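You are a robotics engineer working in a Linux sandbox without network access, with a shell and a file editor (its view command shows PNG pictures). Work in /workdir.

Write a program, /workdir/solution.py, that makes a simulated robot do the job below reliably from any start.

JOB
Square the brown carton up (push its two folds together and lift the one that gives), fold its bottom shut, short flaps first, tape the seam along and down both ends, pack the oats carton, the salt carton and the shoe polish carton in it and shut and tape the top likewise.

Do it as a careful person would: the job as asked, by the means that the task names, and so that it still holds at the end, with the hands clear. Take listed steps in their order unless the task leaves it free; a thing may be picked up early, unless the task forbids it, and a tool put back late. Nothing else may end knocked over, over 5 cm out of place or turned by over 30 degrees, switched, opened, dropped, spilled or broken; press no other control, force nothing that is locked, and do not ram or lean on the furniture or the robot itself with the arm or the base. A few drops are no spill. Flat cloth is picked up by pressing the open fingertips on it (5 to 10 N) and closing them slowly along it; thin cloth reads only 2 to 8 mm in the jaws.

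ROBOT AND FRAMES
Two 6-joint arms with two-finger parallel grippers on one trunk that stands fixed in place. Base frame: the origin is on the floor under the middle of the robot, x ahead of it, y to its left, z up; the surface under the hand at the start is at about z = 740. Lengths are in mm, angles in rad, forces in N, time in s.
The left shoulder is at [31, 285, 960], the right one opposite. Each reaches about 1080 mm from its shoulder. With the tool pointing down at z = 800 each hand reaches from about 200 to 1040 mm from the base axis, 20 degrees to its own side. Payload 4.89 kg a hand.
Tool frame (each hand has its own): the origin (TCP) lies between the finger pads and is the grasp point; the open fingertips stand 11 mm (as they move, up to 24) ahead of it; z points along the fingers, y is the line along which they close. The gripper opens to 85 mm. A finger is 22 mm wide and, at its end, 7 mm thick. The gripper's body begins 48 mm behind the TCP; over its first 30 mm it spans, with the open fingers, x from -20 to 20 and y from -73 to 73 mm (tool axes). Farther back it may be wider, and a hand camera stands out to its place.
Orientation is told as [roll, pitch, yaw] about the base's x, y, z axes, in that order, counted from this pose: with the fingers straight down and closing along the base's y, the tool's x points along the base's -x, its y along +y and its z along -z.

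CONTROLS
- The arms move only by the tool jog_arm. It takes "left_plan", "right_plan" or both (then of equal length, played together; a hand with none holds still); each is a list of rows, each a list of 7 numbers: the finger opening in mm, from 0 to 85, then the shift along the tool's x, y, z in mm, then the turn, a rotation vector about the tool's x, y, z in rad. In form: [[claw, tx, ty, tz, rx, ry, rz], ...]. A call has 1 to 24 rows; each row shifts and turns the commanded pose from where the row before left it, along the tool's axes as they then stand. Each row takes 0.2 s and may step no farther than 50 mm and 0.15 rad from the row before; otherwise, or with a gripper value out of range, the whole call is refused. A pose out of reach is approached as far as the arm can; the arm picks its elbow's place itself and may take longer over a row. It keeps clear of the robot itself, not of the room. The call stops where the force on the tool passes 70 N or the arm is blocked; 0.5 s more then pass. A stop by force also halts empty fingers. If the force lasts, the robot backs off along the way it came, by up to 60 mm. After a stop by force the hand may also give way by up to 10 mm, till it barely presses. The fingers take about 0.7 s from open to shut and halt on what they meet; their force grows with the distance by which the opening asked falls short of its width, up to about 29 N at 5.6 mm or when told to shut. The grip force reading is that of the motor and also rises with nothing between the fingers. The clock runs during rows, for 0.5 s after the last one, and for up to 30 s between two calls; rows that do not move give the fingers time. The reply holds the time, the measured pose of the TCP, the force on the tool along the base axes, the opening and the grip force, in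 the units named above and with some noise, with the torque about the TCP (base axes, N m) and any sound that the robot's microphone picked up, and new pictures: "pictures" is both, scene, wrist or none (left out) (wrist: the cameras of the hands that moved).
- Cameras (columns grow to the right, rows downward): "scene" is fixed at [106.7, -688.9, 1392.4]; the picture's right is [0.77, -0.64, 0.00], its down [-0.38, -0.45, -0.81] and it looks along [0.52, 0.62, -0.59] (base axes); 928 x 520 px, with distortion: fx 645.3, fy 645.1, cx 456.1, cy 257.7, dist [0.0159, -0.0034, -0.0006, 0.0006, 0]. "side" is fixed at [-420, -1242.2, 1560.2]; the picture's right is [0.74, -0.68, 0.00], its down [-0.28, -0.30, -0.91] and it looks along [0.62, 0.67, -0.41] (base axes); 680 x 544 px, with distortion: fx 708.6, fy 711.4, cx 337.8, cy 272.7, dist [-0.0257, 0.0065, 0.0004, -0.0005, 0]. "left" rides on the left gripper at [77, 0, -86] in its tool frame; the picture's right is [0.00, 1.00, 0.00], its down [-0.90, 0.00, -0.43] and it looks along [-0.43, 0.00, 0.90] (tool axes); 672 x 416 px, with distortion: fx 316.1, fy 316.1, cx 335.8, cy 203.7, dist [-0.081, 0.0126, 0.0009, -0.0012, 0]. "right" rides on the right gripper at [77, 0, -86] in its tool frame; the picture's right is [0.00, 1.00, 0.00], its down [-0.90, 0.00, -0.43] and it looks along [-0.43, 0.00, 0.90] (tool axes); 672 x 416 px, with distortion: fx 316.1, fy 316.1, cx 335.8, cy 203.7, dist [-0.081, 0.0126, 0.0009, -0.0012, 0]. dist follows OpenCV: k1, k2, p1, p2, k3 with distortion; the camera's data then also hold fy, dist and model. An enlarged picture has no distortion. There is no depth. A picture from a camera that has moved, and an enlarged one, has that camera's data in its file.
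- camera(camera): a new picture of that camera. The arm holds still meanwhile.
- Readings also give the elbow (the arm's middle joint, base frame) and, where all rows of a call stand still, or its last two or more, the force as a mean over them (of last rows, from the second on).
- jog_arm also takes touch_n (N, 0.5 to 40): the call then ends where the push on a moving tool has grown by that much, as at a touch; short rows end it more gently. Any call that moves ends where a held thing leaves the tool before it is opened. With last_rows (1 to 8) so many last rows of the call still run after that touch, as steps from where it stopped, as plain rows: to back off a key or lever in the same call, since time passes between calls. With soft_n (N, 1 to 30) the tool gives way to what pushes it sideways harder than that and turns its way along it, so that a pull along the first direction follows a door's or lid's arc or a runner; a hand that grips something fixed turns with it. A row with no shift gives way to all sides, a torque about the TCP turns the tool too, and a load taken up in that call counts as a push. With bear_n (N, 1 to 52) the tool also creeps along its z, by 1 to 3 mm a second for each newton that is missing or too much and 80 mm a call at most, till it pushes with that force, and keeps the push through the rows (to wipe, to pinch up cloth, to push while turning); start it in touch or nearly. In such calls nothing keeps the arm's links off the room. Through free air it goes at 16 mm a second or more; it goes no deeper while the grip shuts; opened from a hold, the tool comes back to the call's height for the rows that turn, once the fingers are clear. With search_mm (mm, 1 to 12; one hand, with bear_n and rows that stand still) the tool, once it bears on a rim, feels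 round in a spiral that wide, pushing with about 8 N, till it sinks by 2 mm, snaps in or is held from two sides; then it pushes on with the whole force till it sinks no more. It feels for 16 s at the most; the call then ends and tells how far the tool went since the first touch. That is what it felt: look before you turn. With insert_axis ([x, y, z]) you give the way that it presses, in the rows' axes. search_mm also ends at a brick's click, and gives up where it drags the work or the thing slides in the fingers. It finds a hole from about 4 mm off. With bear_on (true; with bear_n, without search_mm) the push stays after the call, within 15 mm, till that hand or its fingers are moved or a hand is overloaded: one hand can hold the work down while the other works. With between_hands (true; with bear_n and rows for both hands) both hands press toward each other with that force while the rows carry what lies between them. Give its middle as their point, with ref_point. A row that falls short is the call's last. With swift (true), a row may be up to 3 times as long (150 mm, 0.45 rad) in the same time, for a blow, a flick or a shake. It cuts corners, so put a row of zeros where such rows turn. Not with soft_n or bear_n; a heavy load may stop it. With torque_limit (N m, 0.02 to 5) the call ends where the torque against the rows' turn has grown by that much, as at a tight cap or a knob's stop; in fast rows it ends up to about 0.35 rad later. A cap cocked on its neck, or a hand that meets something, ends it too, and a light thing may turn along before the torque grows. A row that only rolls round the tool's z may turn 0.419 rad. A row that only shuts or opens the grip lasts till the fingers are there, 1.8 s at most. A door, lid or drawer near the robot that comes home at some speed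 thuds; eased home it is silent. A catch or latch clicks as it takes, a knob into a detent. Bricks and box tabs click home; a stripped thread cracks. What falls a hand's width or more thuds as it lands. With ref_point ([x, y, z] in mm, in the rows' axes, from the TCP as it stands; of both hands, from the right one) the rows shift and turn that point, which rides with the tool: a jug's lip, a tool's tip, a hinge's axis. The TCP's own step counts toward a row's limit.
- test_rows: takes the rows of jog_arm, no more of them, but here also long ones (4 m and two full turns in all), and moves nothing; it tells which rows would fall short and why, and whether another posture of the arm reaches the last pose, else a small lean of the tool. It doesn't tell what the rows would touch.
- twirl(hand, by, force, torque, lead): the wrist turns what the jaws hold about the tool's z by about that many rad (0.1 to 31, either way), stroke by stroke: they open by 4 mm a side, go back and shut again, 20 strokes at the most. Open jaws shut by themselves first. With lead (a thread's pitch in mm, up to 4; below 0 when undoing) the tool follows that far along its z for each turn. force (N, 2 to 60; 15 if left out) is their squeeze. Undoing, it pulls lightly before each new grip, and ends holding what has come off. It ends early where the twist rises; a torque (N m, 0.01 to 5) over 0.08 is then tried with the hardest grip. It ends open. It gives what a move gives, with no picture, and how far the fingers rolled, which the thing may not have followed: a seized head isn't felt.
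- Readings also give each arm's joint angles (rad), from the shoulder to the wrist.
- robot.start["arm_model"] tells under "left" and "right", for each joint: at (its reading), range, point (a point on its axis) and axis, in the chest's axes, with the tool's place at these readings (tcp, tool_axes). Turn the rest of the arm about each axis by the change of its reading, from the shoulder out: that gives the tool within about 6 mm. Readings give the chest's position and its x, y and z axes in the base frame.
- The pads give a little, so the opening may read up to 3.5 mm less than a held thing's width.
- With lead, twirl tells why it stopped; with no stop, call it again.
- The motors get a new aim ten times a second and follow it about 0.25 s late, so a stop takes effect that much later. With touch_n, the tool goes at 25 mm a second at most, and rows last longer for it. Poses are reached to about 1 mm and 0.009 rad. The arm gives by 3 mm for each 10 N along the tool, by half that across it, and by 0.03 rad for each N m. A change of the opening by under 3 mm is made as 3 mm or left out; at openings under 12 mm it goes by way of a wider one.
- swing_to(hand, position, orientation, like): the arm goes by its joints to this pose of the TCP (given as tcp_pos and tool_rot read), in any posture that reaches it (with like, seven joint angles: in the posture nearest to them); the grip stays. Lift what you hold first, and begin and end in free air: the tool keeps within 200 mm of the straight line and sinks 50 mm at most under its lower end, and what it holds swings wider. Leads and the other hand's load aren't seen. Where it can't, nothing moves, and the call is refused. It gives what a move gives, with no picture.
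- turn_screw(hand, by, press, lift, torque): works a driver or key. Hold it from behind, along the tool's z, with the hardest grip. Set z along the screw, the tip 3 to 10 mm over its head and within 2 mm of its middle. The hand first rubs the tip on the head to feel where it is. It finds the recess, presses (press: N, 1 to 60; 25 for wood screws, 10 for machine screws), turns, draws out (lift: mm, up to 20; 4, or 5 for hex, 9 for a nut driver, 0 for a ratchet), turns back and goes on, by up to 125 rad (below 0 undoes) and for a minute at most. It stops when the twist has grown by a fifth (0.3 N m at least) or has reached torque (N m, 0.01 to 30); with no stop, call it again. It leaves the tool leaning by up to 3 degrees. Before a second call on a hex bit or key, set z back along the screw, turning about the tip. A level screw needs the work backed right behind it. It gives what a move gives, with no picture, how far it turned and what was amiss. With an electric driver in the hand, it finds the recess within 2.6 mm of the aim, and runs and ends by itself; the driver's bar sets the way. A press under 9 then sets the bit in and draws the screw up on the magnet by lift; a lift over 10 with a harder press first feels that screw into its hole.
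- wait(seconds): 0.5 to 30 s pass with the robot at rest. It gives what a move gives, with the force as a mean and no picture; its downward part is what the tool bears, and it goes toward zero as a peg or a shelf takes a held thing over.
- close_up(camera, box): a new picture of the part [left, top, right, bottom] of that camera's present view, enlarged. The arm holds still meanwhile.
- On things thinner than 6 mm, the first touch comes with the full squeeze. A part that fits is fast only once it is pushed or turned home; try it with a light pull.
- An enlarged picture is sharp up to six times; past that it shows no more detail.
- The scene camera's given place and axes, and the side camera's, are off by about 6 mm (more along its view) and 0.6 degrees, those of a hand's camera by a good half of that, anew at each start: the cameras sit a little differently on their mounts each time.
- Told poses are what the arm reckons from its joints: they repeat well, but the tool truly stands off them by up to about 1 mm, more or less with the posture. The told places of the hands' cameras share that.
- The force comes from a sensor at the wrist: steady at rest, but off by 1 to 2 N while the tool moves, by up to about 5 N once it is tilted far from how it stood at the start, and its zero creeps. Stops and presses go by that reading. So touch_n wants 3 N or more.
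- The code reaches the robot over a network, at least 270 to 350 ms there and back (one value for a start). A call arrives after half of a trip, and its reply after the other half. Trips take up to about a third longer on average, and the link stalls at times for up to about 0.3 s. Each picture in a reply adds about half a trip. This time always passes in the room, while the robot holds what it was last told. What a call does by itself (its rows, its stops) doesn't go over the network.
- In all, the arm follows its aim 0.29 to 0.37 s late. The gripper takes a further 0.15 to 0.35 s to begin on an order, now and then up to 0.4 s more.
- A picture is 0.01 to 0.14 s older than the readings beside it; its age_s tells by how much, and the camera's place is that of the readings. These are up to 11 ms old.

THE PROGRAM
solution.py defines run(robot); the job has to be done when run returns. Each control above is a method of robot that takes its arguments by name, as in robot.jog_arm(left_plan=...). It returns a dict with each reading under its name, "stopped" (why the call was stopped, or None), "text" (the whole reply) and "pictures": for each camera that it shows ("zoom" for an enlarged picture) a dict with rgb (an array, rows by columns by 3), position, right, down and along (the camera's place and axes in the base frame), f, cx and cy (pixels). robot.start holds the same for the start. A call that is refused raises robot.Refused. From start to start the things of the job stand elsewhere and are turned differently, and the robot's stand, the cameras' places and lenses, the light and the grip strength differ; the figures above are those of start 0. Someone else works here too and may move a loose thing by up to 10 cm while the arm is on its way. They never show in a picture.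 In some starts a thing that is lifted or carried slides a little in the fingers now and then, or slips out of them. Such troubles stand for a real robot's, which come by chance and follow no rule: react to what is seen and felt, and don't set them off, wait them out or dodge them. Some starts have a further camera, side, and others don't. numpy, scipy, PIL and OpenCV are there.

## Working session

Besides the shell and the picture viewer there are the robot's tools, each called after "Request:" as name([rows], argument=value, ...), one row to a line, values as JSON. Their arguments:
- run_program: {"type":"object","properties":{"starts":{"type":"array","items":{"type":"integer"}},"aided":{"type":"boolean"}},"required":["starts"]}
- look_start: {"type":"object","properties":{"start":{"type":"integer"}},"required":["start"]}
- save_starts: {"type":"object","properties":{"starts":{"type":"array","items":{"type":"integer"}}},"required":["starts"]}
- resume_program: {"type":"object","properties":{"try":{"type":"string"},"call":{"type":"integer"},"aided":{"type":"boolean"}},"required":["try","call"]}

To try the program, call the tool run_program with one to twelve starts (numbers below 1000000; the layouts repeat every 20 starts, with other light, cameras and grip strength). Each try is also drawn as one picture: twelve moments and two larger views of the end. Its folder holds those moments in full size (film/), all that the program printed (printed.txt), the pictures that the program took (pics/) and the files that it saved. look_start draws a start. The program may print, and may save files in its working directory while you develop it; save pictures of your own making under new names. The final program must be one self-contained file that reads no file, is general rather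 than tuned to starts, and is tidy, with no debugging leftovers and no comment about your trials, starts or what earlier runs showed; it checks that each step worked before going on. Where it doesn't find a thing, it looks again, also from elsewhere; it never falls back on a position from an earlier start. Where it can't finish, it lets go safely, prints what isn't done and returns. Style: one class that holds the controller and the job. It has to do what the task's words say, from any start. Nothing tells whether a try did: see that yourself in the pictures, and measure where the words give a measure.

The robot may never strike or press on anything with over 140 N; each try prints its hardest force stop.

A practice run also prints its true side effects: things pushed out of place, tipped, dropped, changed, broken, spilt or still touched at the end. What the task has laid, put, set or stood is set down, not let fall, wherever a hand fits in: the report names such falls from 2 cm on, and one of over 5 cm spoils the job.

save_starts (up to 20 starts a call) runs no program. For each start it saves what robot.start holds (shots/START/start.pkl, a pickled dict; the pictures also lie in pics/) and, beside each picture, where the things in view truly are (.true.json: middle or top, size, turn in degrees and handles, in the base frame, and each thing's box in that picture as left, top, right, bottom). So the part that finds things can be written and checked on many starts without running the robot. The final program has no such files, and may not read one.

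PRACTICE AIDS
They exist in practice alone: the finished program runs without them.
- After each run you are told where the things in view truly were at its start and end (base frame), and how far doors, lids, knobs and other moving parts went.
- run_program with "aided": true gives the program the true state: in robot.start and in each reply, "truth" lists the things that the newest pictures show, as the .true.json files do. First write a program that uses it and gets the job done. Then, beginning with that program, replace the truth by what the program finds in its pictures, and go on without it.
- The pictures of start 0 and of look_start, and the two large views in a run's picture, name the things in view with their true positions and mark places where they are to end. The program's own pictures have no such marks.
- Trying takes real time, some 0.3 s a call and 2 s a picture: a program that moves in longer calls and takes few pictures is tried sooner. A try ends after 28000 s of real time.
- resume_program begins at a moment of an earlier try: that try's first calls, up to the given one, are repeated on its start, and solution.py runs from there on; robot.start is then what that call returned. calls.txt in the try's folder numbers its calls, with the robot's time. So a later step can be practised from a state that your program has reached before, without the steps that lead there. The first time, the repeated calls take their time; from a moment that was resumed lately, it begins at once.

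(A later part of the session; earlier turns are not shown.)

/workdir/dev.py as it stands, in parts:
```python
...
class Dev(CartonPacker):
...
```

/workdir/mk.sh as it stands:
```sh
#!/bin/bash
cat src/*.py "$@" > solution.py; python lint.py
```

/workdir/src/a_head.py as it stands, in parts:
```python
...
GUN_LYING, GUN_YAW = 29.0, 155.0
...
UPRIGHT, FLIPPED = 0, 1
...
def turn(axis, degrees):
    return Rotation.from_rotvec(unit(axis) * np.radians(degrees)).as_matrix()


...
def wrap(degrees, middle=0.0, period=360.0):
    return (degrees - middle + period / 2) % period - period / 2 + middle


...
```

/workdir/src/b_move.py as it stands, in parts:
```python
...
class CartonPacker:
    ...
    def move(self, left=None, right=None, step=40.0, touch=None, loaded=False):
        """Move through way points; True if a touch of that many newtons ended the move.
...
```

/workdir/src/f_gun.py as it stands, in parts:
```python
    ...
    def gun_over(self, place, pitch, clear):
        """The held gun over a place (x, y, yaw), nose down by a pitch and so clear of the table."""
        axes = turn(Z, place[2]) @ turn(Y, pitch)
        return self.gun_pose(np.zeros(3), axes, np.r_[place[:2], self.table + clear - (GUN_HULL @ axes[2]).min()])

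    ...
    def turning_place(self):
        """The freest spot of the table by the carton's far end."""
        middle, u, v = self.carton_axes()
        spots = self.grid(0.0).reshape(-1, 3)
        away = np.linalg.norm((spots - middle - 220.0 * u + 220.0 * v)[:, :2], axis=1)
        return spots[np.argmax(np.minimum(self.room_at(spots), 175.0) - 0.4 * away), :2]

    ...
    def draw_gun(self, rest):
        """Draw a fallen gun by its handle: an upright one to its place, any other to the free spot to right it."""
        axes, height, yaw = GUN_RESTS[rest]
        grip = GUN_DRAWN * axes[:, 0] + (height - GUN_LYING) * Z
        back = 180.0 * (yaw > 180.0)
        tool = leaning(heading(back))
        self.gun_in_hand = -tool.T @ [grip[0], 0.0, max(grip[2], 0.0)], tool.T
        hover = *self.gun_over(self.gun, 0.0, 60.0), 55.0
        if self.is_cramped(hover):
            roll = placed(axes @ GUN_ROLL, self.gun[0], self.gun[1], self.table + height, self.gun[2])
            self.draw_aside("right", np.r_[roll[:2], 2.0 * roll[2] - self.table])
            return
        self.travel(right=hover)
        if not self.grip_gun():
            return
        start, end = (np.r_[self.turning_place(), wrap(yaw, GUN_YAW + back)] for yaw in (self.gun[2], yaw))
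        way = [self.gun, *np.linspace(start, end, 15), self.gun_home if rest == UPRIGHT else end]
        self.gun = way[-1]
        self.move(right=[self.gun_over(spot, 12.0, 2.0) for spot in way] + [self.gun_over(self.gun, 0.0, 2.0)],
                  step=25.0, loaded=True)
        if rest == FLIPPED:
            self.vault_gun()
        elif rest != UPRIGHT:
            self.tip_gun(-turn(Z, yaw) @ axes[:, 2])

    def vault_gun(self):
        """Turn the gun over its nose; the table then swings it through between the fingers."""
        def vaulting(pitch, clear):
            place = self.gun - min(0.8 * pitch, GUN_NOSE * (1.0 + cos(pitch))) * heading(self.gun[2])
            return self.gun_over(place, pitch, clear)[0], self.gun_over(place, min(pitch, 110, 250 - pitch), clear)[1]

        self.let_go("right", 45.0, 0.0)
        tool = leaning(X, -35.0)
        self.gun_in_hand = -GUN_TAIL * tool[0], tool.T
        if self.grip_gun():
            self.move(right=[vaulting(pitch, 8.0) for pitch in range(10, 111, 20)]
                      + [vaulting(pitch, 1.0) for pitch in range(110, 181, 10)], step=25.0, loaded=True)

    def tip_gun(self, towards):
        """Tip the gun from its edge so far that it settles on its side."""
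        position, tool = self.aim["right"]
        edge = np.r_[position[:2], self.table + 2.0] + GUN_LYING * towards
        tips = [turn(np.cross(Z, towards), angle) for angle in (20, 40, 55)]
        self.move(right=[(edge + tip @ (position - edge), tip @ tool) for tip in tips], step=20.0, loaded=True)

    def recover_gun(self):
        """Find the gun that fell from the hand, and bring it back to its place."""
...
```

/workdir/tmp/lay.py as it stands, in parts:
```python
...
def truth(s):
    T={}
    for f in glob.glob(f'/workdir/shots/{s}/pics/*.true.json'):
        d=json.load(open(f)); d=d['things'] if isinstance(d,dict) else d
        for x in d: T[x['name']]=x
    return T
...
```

```bash
cd /workdir; python - <<'E'
s=open('src/f_gun.py').read()
s=s.replace("hover = *self.gun_over(self.gun, 0.0, 60.0), 55.0","hover = *self.gun_over(self.gun, 0.0, 60.0), 72.0")
old=s[s.index("        start, end = (np.r_[self.turning_place()"):s.index("    def vault_gun")]
new='''        towards = -turn(Z, yaw) @ axes[:, 2] * [1, 1, 0]
        start = np.r_[self.turning_place(), wrap(self.gun[2], GUN_YAW + back)]
        end = np.r_[start[:2], wrap(yaw, GUN_YAW + back)]
        way = [self.gun, *np.linspace(start, end, 15), self.gun_home if rest == UPRIGHT else end - 0.8 * height * towards]
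        self.gun = way[-1]
        self.move(right=[self.gun_over(spot, 12.0, 2.0) for spot in way] + [self.gun_over(self.gun, 0.0, 2.0)],
                  step=25.0, loaded=True)
        if rest == FLIPPED:
            self.vault_gun()
        elif rest != UPRIGHT:
            self.tip_gun(towards)

'''
open('src/f_gun.py','w').write(s.replace(old,new))
E
cat > t.py <<'E'
TRUTH=True
def tg(p):
    t=p.robot.truth['red tape gun']; return '%s y%d t%d'%(np.int32(t['centre']),t['yaw'],t['tilt'])
def flips(p):
    p.see_gun(); p.gun_home=p.gun
    p.draw_gun(FLIPPED); p.recover_gun(); print(p.robot.n,tg(p),end=' ')
_sg=Dev.see_gun
def see_gun(s):
    r=_sg(s); print('(%d see %d %s | %s)'%(s.robot.n,r,np.int32(s.gun),tg(s)),end=' '); return r
Dev.see_gun=see_gun
STEPS=[flips]
RESUME=['049_start137/state70']
E
./mk.sh dev.py t.py
```

```text
(no output)
```

Request:
resume_program(try="049_start137", call=70, aided=true)

```text
start 137: the program ran to its end; ended at 376 s after 52 calls; force stops 0; side effects: none; picture: runs/054_start137/film.png
truly, at the start (base frame, mm): brown carton middle [595.0, -130.0, 742.0], turned -90.0 degrees; oats carton middle [748.0, 124.0, 760.0], turned 119.0 degrees; brown carton inside top [550.0, -130.0, 828.0], turned -90.0 degrees; salt carton middle [582.0, 66.0, 758.0], turned -98.0 degrees; shoe polish carton middle [565.0, 206.0, 755.0], turned -81.0 degrees; brown carton back wall middle [595.0, -300.0, 752.0], turned to 178.0 degrees (shut 90.0, open 0.0); brown carton back top flap middle [689.0, -300.0, 752.0], turned to 0.0 degrees (shut 90.0, open 0.0); brown carton back bottom flap middle [501.0, -300.0, 752.0], turned to 0.0 degrees (shut 90.0, open 0.0); brown carton right bottom flap middle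 [505.0, -335.0, 745.0], turned to -0.0 degrees (shut 90.0, open 0.0); brown carton front top flap middle [689.0, -130.0, 742.0], turned to 0.0 degrees (shut 90.0, open 0.0); brown carton left wall middle [595.0, -95.0, 749.0], turned to 2.0 degrees (shut 90.0, open 0.0); brown carton front bottom flap middle [501.0, -130.0, 742.0], turned to 0.0 degrees (shut 90.0, open 0.0); brown carton left top flap middle [685.0, -95.0, 749.0], turned to 0.0 degrees (shut 90.0, open 0.0); brown carton left bottom flap middle [505.0, -95.0, 749.0], turned to 0.0 degrees (shut 90.0, open 0.0); eight tile middle [590.0, 410.0, 777.0], turned -90.0 degrees; red tape gun middle [619.0, -571.0, 769.0], turned 10.0 degrees
truly, at the end (base frame, mm): brown carton middle [539.0, -240.0, 876.0], turned -45.0 degrees; oats carton middle [748.0, 124.0, 760.0], turned 119.0 degrees; brown carton inside top [600.0, -178.0, 921.0], turned -45.0 degrees; salt carton middle [582.0, 66.0, 758.0], turned -98.0 degrees; shoe polish carton middle [565.0, 206.0, 755.0], turned -81.0 degrees; red tape gun middle [620.0, -571.0, 769.0], turned 10.0 degrees; top basket middle [615.0, -820.0, 767.0], turned -2.0 degrees; brown carton left bottom flap middle [544.0, -123.0, 926.0], turned to 86.7 degrees (shut 90.0, open 0.0); brown carton back bottom flap middle [640.0, -138.0, 958.0], turned to 43.5 degrees (shut 90.0, open 0.0); brown carton front bottom flap middle [560.0, -219.0, 959.0], turned to 42.9 degrees (shut 90.0, open 0.0); brown carton left wall middle [513.0, -93.0, 876.0], turned to 89.9 degrees (shut 90.0, open 0.0); brown carton back wall middle [661.0, -117.0, 876.0], turned to 90.1 degrees (shut 90.0, open 0.0); brown carton right bottom flap middle [656.0, -234.0, 926.0], turned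 to 86.8 degrees (shut 90.0, open 0.0); brown carton right wall middle [687.0, -264.0, 876.0], turned to 89.9 degrees (shut 90.0, open 0.0)
truly, parts that move: brown carton back wall turns from 90 (shut) to 0 (open) degrees: 178 at the start, 90.1 to 178 on the way, 90.1 at the end; brown carton back top flap turns from 90 (shut) to 0 (open) degrees: 0 at the start, 0 to 0.4 on the way, 0.4 at the end; brown carton back bottom flap turns from 90 (shut) to 0 (open) degrees: 0 at the start, 0 to 43.5 on the way, 43.5 at the end; brown carton right bottom flap turns from 90 (shut) to 0 (open) degrees: -0 at the start, -0 to 86.8 on the way, 86.8 at the end; brown carton front top flap turns from 90 (shut) to 0 (open) degrees: 0 at the start, 0 to 1.4 on the way, 1.4 at the end; brown carton left wall turns from 90 (shut) to 0 (open) degrees: 2 at the start, 2 to 89.9 on the way, 89.9 at the end; brown carton front bottom flap turns from 90 (shut) to 0 (open) degrees: 0 at the start, 0 to 42.9 on the way, 42.9 at the end; brown carton left top flap turns from 90 (shut) to 0 (open) degrees: 0 at the start, 0 to 0 on the way, 0 at the end
(72 see 0 [ 642 -583   10] | [ 619 -571  769] y10 t0) [72 draw_gun 1] (94 see 1 [ 634 -503  320] | [ 606 -505  767] y-39 t176) [94 draw_gun 1] (111 see 0 [ 598 -537  -49] | [ 598 -512  769] y-50 t0) [111 draw_gun 0] (122 see 0 [ 643 -583   10] | [ 620 -571  769] y10 t0) 122 [ 620 -571  769] y10 t0 122;
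```

```bash
cd /workdir && cat t.py && cat mk.sh && wc -l src/*.py dev.py
```

```text
TRUTH=True
def tg(p):
    t=p.robot.truth['red tape gun']; return '%s y%d t%d'%(np.int32(t['centre']),t['yaw'],t['tilt'])
def flips(p):
    p.see_gun(); p.gun_home=p.gun
    p.draw_gun(FLIPPED); p.recover_gun(); print(p.robot.n,tg(p),end=' ')
_sg=Dev.see_gun
def see_gun(s):
    r=_sg(s); print('(%d see %d %s | %s)'%(s.robot.n,r,np.int32(s.gun),tg(s)),end=' '); return r
Dev.see_gun=see_gun
STEPS=[flips]
RESUME=['049_start137/state70']
#!/bin/bash
cat src/*.py "$@" > solution.py; python lint.py
  191 src/a_head.py
  162 src/b_move.py
  404 src/c_see.py
  165 src/d_square.py
   79 src/e_flaps.py
  149 src/f_gun.py
  121 src/g_tape.py
  141 src/h_pack.py
   74 dev.py
 1486 total
```

```bash
cd /workdir && cat src/a_head.py src/b_move.py
```

```text
"""Square a flat carton up, tape its bottom, pack three goods in it and tape its top.

Lengths are in mm, forces in N and angles in degrees unless a name says otherwise.
A pose is (position, axes) or (position, axes, finger opening).
The carton's axes: u along its length towards the right hand, v across it, z up.
"""
from contextlib import suppress

import cv2
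import numpy as np
from scipy.optimize import least_squares
from scipy.spatial.transform import Rotation

X, Y, Z = np.eye(3)
HANDS = ("left", "right")
DOWN = np.diag([-1.0, 1.0, -1.0])

# The carton: half sizes over the walls, and each flap's hinge (out from and over the middle).
HALF_LENGTH, HALF_WIDTH, HALF_HEIGHT = 123.7, 88.3, 50.5
LONG_WALL, SHORT_WALL, FLAP = 240.0, 170.0, 86.0
SHORT_HINGE, LONG_HINGE = (122.0, 46.0), (86.5, 50.5)
SHUT, FLOOR = 52.5, 8.5
HALF_FLAT = (LONG_WALL + SHORT_WALL) / 2
SEAM_YAW = -45.0

# The tape gun in its own axes: from its middle, x towards the roller and z along the roll's axle.
GUN_LYING, GUN_YAW = 29.0, 155.0
GUN_NOSE, GUN_DRAWN, GUN_TAIL = 133.0, -85.0, -132.0
GUN_HANDLE = np.array([-108.0, 0.0, 0.0])
GUN_GRIP = np.array([-72.0, 0.0, 2.0])
GUN_ROLL = np.array([17.0, 27.0, 0.0])
GUN_ROLLER = np.array([121.0, -33.0, 0.0])
GUN_HULL = np.array([[-173.0, 0.0, -GUN_LYING], [GUN_NOSE, 0.0, -GUN_LYING], [GUN_NOSE, 0.0, GUN_LYING]])
GUN_HELD = np.array([[1.0, 0.0, 1.0], [0.0, -2 ** 0.5, 0.0], [1.0, 0.0, -1.0]]) / 2 ** 0.5

# The ways that the gun can rest, on either side and then on its edges: its axes, its middle's height
# and the yaw at which the arm can right it.
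UPRIGHT, FLIPPED = 0, 1
GUN_RESTS = [(Rotation.from_euler("xy", (roll, pitch), degrees=True).as_matrix(), height, yaw)
             for roll, pitch, height, yaw in ((0, 0, GUN_LYING, 20.0), (180, -3, 30.0, 135.0), (-90, -21, 72.0, 20.0),
                                              (-90, 50, 83.0, 20.0), (90, -7, 31.0, 200.0))]

# What a pixel shows.
HIDDEN, OTHER, TABLE, CARD, RED, AMBER, PINK, WHITE, DARK = range(9)
GUN_KINDS = (RED, PINK), (TABLE, CARD, AMBER, DARK, WHITE)

# How high over its foot a good is gripped; each good's size and the pixel kinds of its faces.
GOOD_GRIP = 27.0
GOODS = {
    "salt": ((95.0, 52.0, 36.0), (PINK,)),
    "oats": ((130.0, 55.0, 40.0), (WHITE,)),
    "shoe polish": ((75.0, 52.0, 30.0), (DARK, OTHER)),
}

# Top views of the table: corner, cells along x and y, and a cell's size.
MAP_CORNER, MAP_CELLS, CELL = np.array([250.0, -900.0]), (280, 470), 3.0


def unit(vector):
    return np.asarray(vector, float) / np.linalg.norm(vector)


def turn(axis, degrees):
    return Rotation.from_rotvec(unit(axis) * np.radians(degrees)).as_matrix()


def cos(degrees):
    return np.cos(np.radians(degrees))


def sin(degrees):
    return np.sin(np.radians(degrees))


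def heading(yaw):
    return np.array([cos(yaw), sin(yaw), 0.0])


def bearing(vector):
    return np.degrees(np.arctan2(vector[1], vector[0]))


def wrap(degrees, middle=0.0, period=360.0):
    return (degrees - middle + period / 2) % period - period / 2 + middle


def leaning(camera_side, lean=0.0):
    """Tool axes with the fingers down and the wrist leaning towards the camera's side."""
    x = cos(lean) * camera_side - sin(lean) * Z
    z = -sin(lean) * camera_side - cos(lean) * Z
    return np.column_stack([x, np.cross(z, x), z])


def tip_reach(gap):
    """How far the fingertips stand ahead of the TCP."""
    return np.sqrt(57.0 ** 2 - (gap / 2 - 5) ** 2) - 33.0


def tip_at(point, axes, gap, x=0.0, y=0.0, back=0.0):
    """The pose that brings a point of the fingers, given from their tips, to a place."""
    return point - axes @ np.array([x, y, tip_reach(gap) - back]), axes, gap


def shifted(pose, shift):
    return (pose[0] + shift, *pose[1:])


def looking(place, target):
    """The pose that puts a hand's camera at a place, with the target clear above the fingers."""
    away = place - target
    slant = np.degrees(np.arctan2(np.hypot(*away[:2]), away[2]))
    axes = leaning(unit(away * [1, 1, 0]), slant - 15.0)
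    return place - axes @ np.array([77.0, 0.0, -86.0]), axes, 85.0


def flank(middle, yaw, roll, out, side):
    """Open fingers by one end wall of the carton, rolled about its length."""
    u = heading(yaw)
    return tip_at(middle + side * out * u, turn(u, roll) @ leaning(side * u, 30.0), 85.0, x=-11)


def box_faces(low, high):
    """The six faces of a box between two corners."""
    corners = np.array([[x, y, z] for x in (low[0], high[0]) for y in (low[1], high[1])
                        for z in (low[2], high[2])], float)
    return corners[[[0, 1, 3, 2], [4, 5, 7, 6], [0, 1, 5, 4], [2, 3, 7, 6], [0, 2, 6, 4], [1, 3, 7, 5]]]


def flat_faces():
    """The upper layer of the flat carton, from its middle on the table."""
    faces = []
    for length, near, far in ((207.0, -50.5, 50.5), (203.0, -137.2, -50.5), (203.0, 50.5, 137.2)):
        faces.append([[-length, near, 2.0], [length, near, 9.0], [length, far, 9.0], [-length, far, 2.0]])
    return np.array(faces)


def carton_faces(upper, lower):
    """Walls and flaps of the squared carton about its middle; flap angles go +u, -u, +v, -v."""
    faces = []
    for out, angle in zip((X, -X, Y, -Y), upper):
        along = np.cross(Z, out)
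        short = out[0] != 0
        depth, half = (HALF_LENGTH, HALF_WIDTH) if short else (HALF_WIDTH, HALF_LENGTH)
        height = (SHORT_HINGE if short else LONG_HINGE)[1]
        strips = [(out * depth - HALF_HEIGHT * Z, out * depth + HALF_HEIGHT * Z, half - 1.5)]
        for up, fold in ((Z, angle), (-Z, lower)):
            hinge = out * (depth - 1.0) + height * up
            strips.append((hinge, hinge + FLAP * (cos(fold) * up - sin(fold) * out), half - 5.0))
        for start, end, width in strips:
            faces.append([start - width * along, start + width * along,
                          end + width * along, end - width * along])
    return np.array(faces)


def disc(middle, radius, heights):
    return np.array([middle + radius * heading(yaw) + height * Z for height in heights for yaw in range(0, 360, 20)])


def gun_faces(radius=37.3, heights=(22.0,)):
    """The gun's handle and discs round the roll's axle, in its own axes; left alone, its red parts."""
    faces = list(box_faces((-65, -10.5, -13), (65, 10.5, 13)) + GUN_HANDLE)
    for height in heights:
        rim = disc(GUN_ROLL, radius, (height, height))
        faces += [[GUN_ROLL + height * Z, *rim[i:i + 3]] for i in range(0, 18, 2)]
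    return np.array(faces)


def gun_parts():
    """The corners and the colours of the gun's parts, from its side plate upwards."""
    tape = disc(GUN_ROLL + 53.0 * heading(20.0), 1.0, (-22.0, 22.0))
    plate = [[x, y, -28.0] for x, y in ((-55, -19), (-55, 37), (48, 37), (127, -40))]
    return [(np.array(plate), HIDDEN), (disc(GUN_ROLL, 37.3, (-23.0,)), RED),
            (np.r_[disc(GUN_ROLLER, 12.5, (-22.0, 22.0)), tape], AMBER), (disc(GUN_ROLL, 53.0, (-22.0, 22.0)), AMBER),
            (gun_faces()[:6].reshape(-1, 3), RED), (disc(GUN_ROLL, 37.3, (23.0,)), RED)]


def placed(faces, x, y, z, yaw):
    return faces @ turn(Z, yaw).T + np.array([x, y, z])


def patch(half_x, half_y, middle=(0.0, 0.0)):
    """Points about 10 mm apart that cover a rectangle."""
    xs, ys = (np.linspace(-half, half, int(half / 5) + 2) for half in (half_x, half_y))
    return np.array([[middle[0] + x, middle[1] + y, 0.0] for x in xs for y in ys])


def distance_to(taken):
    """For each cell of a top view, how far it is to the nearest taken one."""
    return cv2.distanceTransform(np.uint8(~taken), cv2.DIST_L2, 5) * CELL


class Trouble(Exception):
    """A step did not go as it should."""


class Slipped(Exception):
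    """A held thing left the fingers."""


class CartonPacker:
    """Controller and job."""

    def __init__(self, robot):
        self.robot = robot
        self.reading = robot.start
        self.aim = {hand: self.pose(hand) for hand in HANDS}
        self.gap = {hand: 85.0 for hand in HANDS}
        self.held = {hand: None for hand in HANDS}
        self.mount = {hand: np.zeros(6) for hand in HANDS}
        self.green = {}
        self.heard = ""
        self.table = 740.0
        chest = np.array(robot.start["chest position"], float)
        self.shoulder = {hand: chest + robot.start["arm_model"][hand]["point"][0] for hand in HANDS}

    # ------------------------------------------------------------------ moving

    def pose(self, hand):
        axes = Rotation.from_euler("xyz", self.reading[hand + "_tool_rot"]).as_matrix() @ DOWN
        return np.array(self.reading[hand + "_tcp_pos"], float), axes

    def force(self, hand):
        return np.array(self.reading[hand + "_ft_force"], float)

    def steady_force(self, hand):
        self.reading = self.robot.wait(seconds=0.5)
        return self.force(hand)

    def split(self, paths, step):
        """Cut the hands' way points into an equal number of short steps."""
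        steps = {hand: [] for hand in paths}
        last = {hand: (*self.aim[hand], self.gap[hand]) for hand in paths}
        for index in range(max(map(len, paths.values()))):
            legs, count = {}, 1
            for hand, path in paths.items():
                goal = (*path[min(index, len(path) - 1)], last[hand][2])[:3]
                shift = goal[0] - last[hand][0]
                spin = Rotation.from_matrix(last[hand][1].T @ goal[1]).as_rotvec()
                count = max(count, int(np.ceil(max(np.linalg.norm(shift) / step, np.linalg.norm(spin) / 0.14))))
                legs[hand] = goal, shift, spin
            for hand, (goal, shift, spin) in legs.items():
                position, axes, _ = last[hand]
                for part in np.arange(1, count + 1) / count:
                    steps[hand].append((position + part * shift,
                                        axes @ Rotation.from_rotvec(part * spin).as_matrix(), goal[2]))
                last[hand] = goal
        return steps

    def rows(self, hand, steps):
        rows = []
        for position, axes, gap in steps:
            before, was = self.aim[hand]
            spin = Rotation.from_matrix(was.T @ axes).as_rotvec()
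            rows.append([float(value) for value in (gap, *(was.T @ (position - before)), *spin)])
            self.aim[hand], self.gap[hand] = (position, axes), float(gap)
        return rows

    def move(self, left=None, right=None, step=40.0, touch=None, loaded=False):
        """Move through way points; True if a touch of that many newtons ended the move.

        A loaded move keeps the aim, and so the push; any other takes the reached pose as the aim.
        """
        paths = {hand: path if isinstance(path, list) else [path]
                 for hand, path in zip(HANDS, (left, right)) if path is not None}
        options = {} if touch is None else {"touch_n": touch}
        moved, restarts = list(paths), 0
        while all(paths.values()):
            steps = self.split(paths, step)
            plans = {hand + "_plan": self.rows(hand, path[:24]) for hand, path in steps.items()}
            self.reading = self.robot.jog_arm(**plans, **options)
            self.heard += str(self.reading.get("heard", ""))
            stop, done = self.reading["stopped"], 24
            if stop:
                count = len(next(iter(steps.values())))
                steps = {hand: steps.get(hand, count * [(*self.aim[hand], self.gap[hand])]) for hand in HANDS}
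                self.aim = {hand: self.pose(hand) for hand in HANDS}
                if "left the tool" not in stop:
                    if touch is None:
                        raise Trouble("an arm was stopped: " + stop)
                    return True
                restarts += 1
                if any(self.held[hand] and f"({hand} hand)" in stop for hand in HANDS):
                    self.held = dict.fromkeys(HANDS)
                    raise Slipped("a held thing left the fingers")
                if restarts > 3:
                    raise Trouble("an arm was stopped again and again")
                done = int(np.argmin(sum(
                    np.array([self.distance(pose, self.aim[hand]) for pose in path[:24]])
                    for hand, path in steps.items())))
            elif not loaded:
                missed = max(self.distance(self.pose(hand), self.aim[hand]) for hand in moved)
                self.aim.update({hand: self.pose(hand) for hand in moved})
                if missed > 25.0:
                    raise Trouble("a pose is out of reach")
            paths = {hand: path[done:] for hand, path in steps.items()}
        return False

    @staticmethod
    def distance(first, second):
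        angle = Rotation.from_matrix(first[1].T @ second[1]).magnitude()
        return np.linalg.norm(first[0] - second[0]) + 150.0 * angle

    def stretch(self, hand, pose):
        """The distance from the shoulder to the forearm's end in a pose, and the way the arm points."""
        wrist = pose[0] - 242.0 * pose[1][:, 2] - self.shoulder[hand]
        aside = np.arcsin(min(133.0 / np.hypot(*wrist[:2]), 1.0)) * (1 if hand == "left" else -1)
        way = heading(bearing(wrist) + np.degrees(aside))
        end = wrist - 100.0 * unit(np.cross(pose[1][:, 2], np.cross(Z, way)))
        return np.hypot(end @ way, end[2]), way

    def twist(self, hand, pose):
        """The angle of the arm's last joint in a pose."""
        link = np.cross(pose[1][:, 2], np.cross(Z, self.stretch(hand, pose)[1]))
        return bearing(-link @ pose[1])

    def within_reach(self, hand, pose, most=800.0):
        """A pose in free air, moved level as far as it takes for the arm to reach it with ease."""
        for _ in range(3):
            stretch, way = self.stretch(hand, pose)
            pose = shifted(pose, (np.clip(stretch, 230.0, most) - stretch) * way)
        return pose

    def flight(self, hand, goal, height):
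        """Way points up, across and down to a pose, turning the way that the wrist can go."""
        ends = []
        for position, axes in (self.aim[hand], goal[:2]):
            hinge = np.cross(-Z, axes[:, 2])
            lean = hinge * np.arccos(np.clip(-axes[2, 2], -1, 1)) / max(np.linalg.norm(hinge), 1e-9)
            side = -Rotation.from_rotvec(-lean).apply(axes[:, 0])
            yaw = wrap(bearing(side), bearing(self.stretch(hand, (position, axes))[1]))
            ends.append(np.r_[position[:2], max(position[2], height), lean, yaw])
        path = [(ends[0][:3], self.aim[hand][1])]
        for state in np.linspace(*ends, 5)[1:]:
            axes = Rotation.from_rotvec(state[3:6]).as_matrix() @ turn(Z, state[6]) @ DOWN
            path.append((state[:3], axes, *goal[2:]))
        return [self.within_reach(hand, pose) for pose in path] + [goal]

    def travel(self, left=None, right=None, clear=330.0):
        """Take the hands to poses, crossing at least so high over the table."""
        self.move(**{hand: self.flight(hand, goal, self.table + clear)
                     for hand, goal in zip(HANDS, (left, right)) if goal is not None}, step=48.0)

    def grip(self, hand, gap):
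        """Open or shut the fingers and return the opening that they reach."""
        self.move(**{hand: (*self.aim[hand], gap)}, loaded=True)
        return self.reading[hand + "_finger_gap"]

    def let_go(self, hand, gap, back=90.0):
        """Open the fingers and draw them back along their length."""
        self.held[hand] = None
        self.grip(hand, gap)
        self.move(**{hand: shifted(self.aim[hand], -back * self.aim[hand][1][:, 2])}, step=15.0)
```

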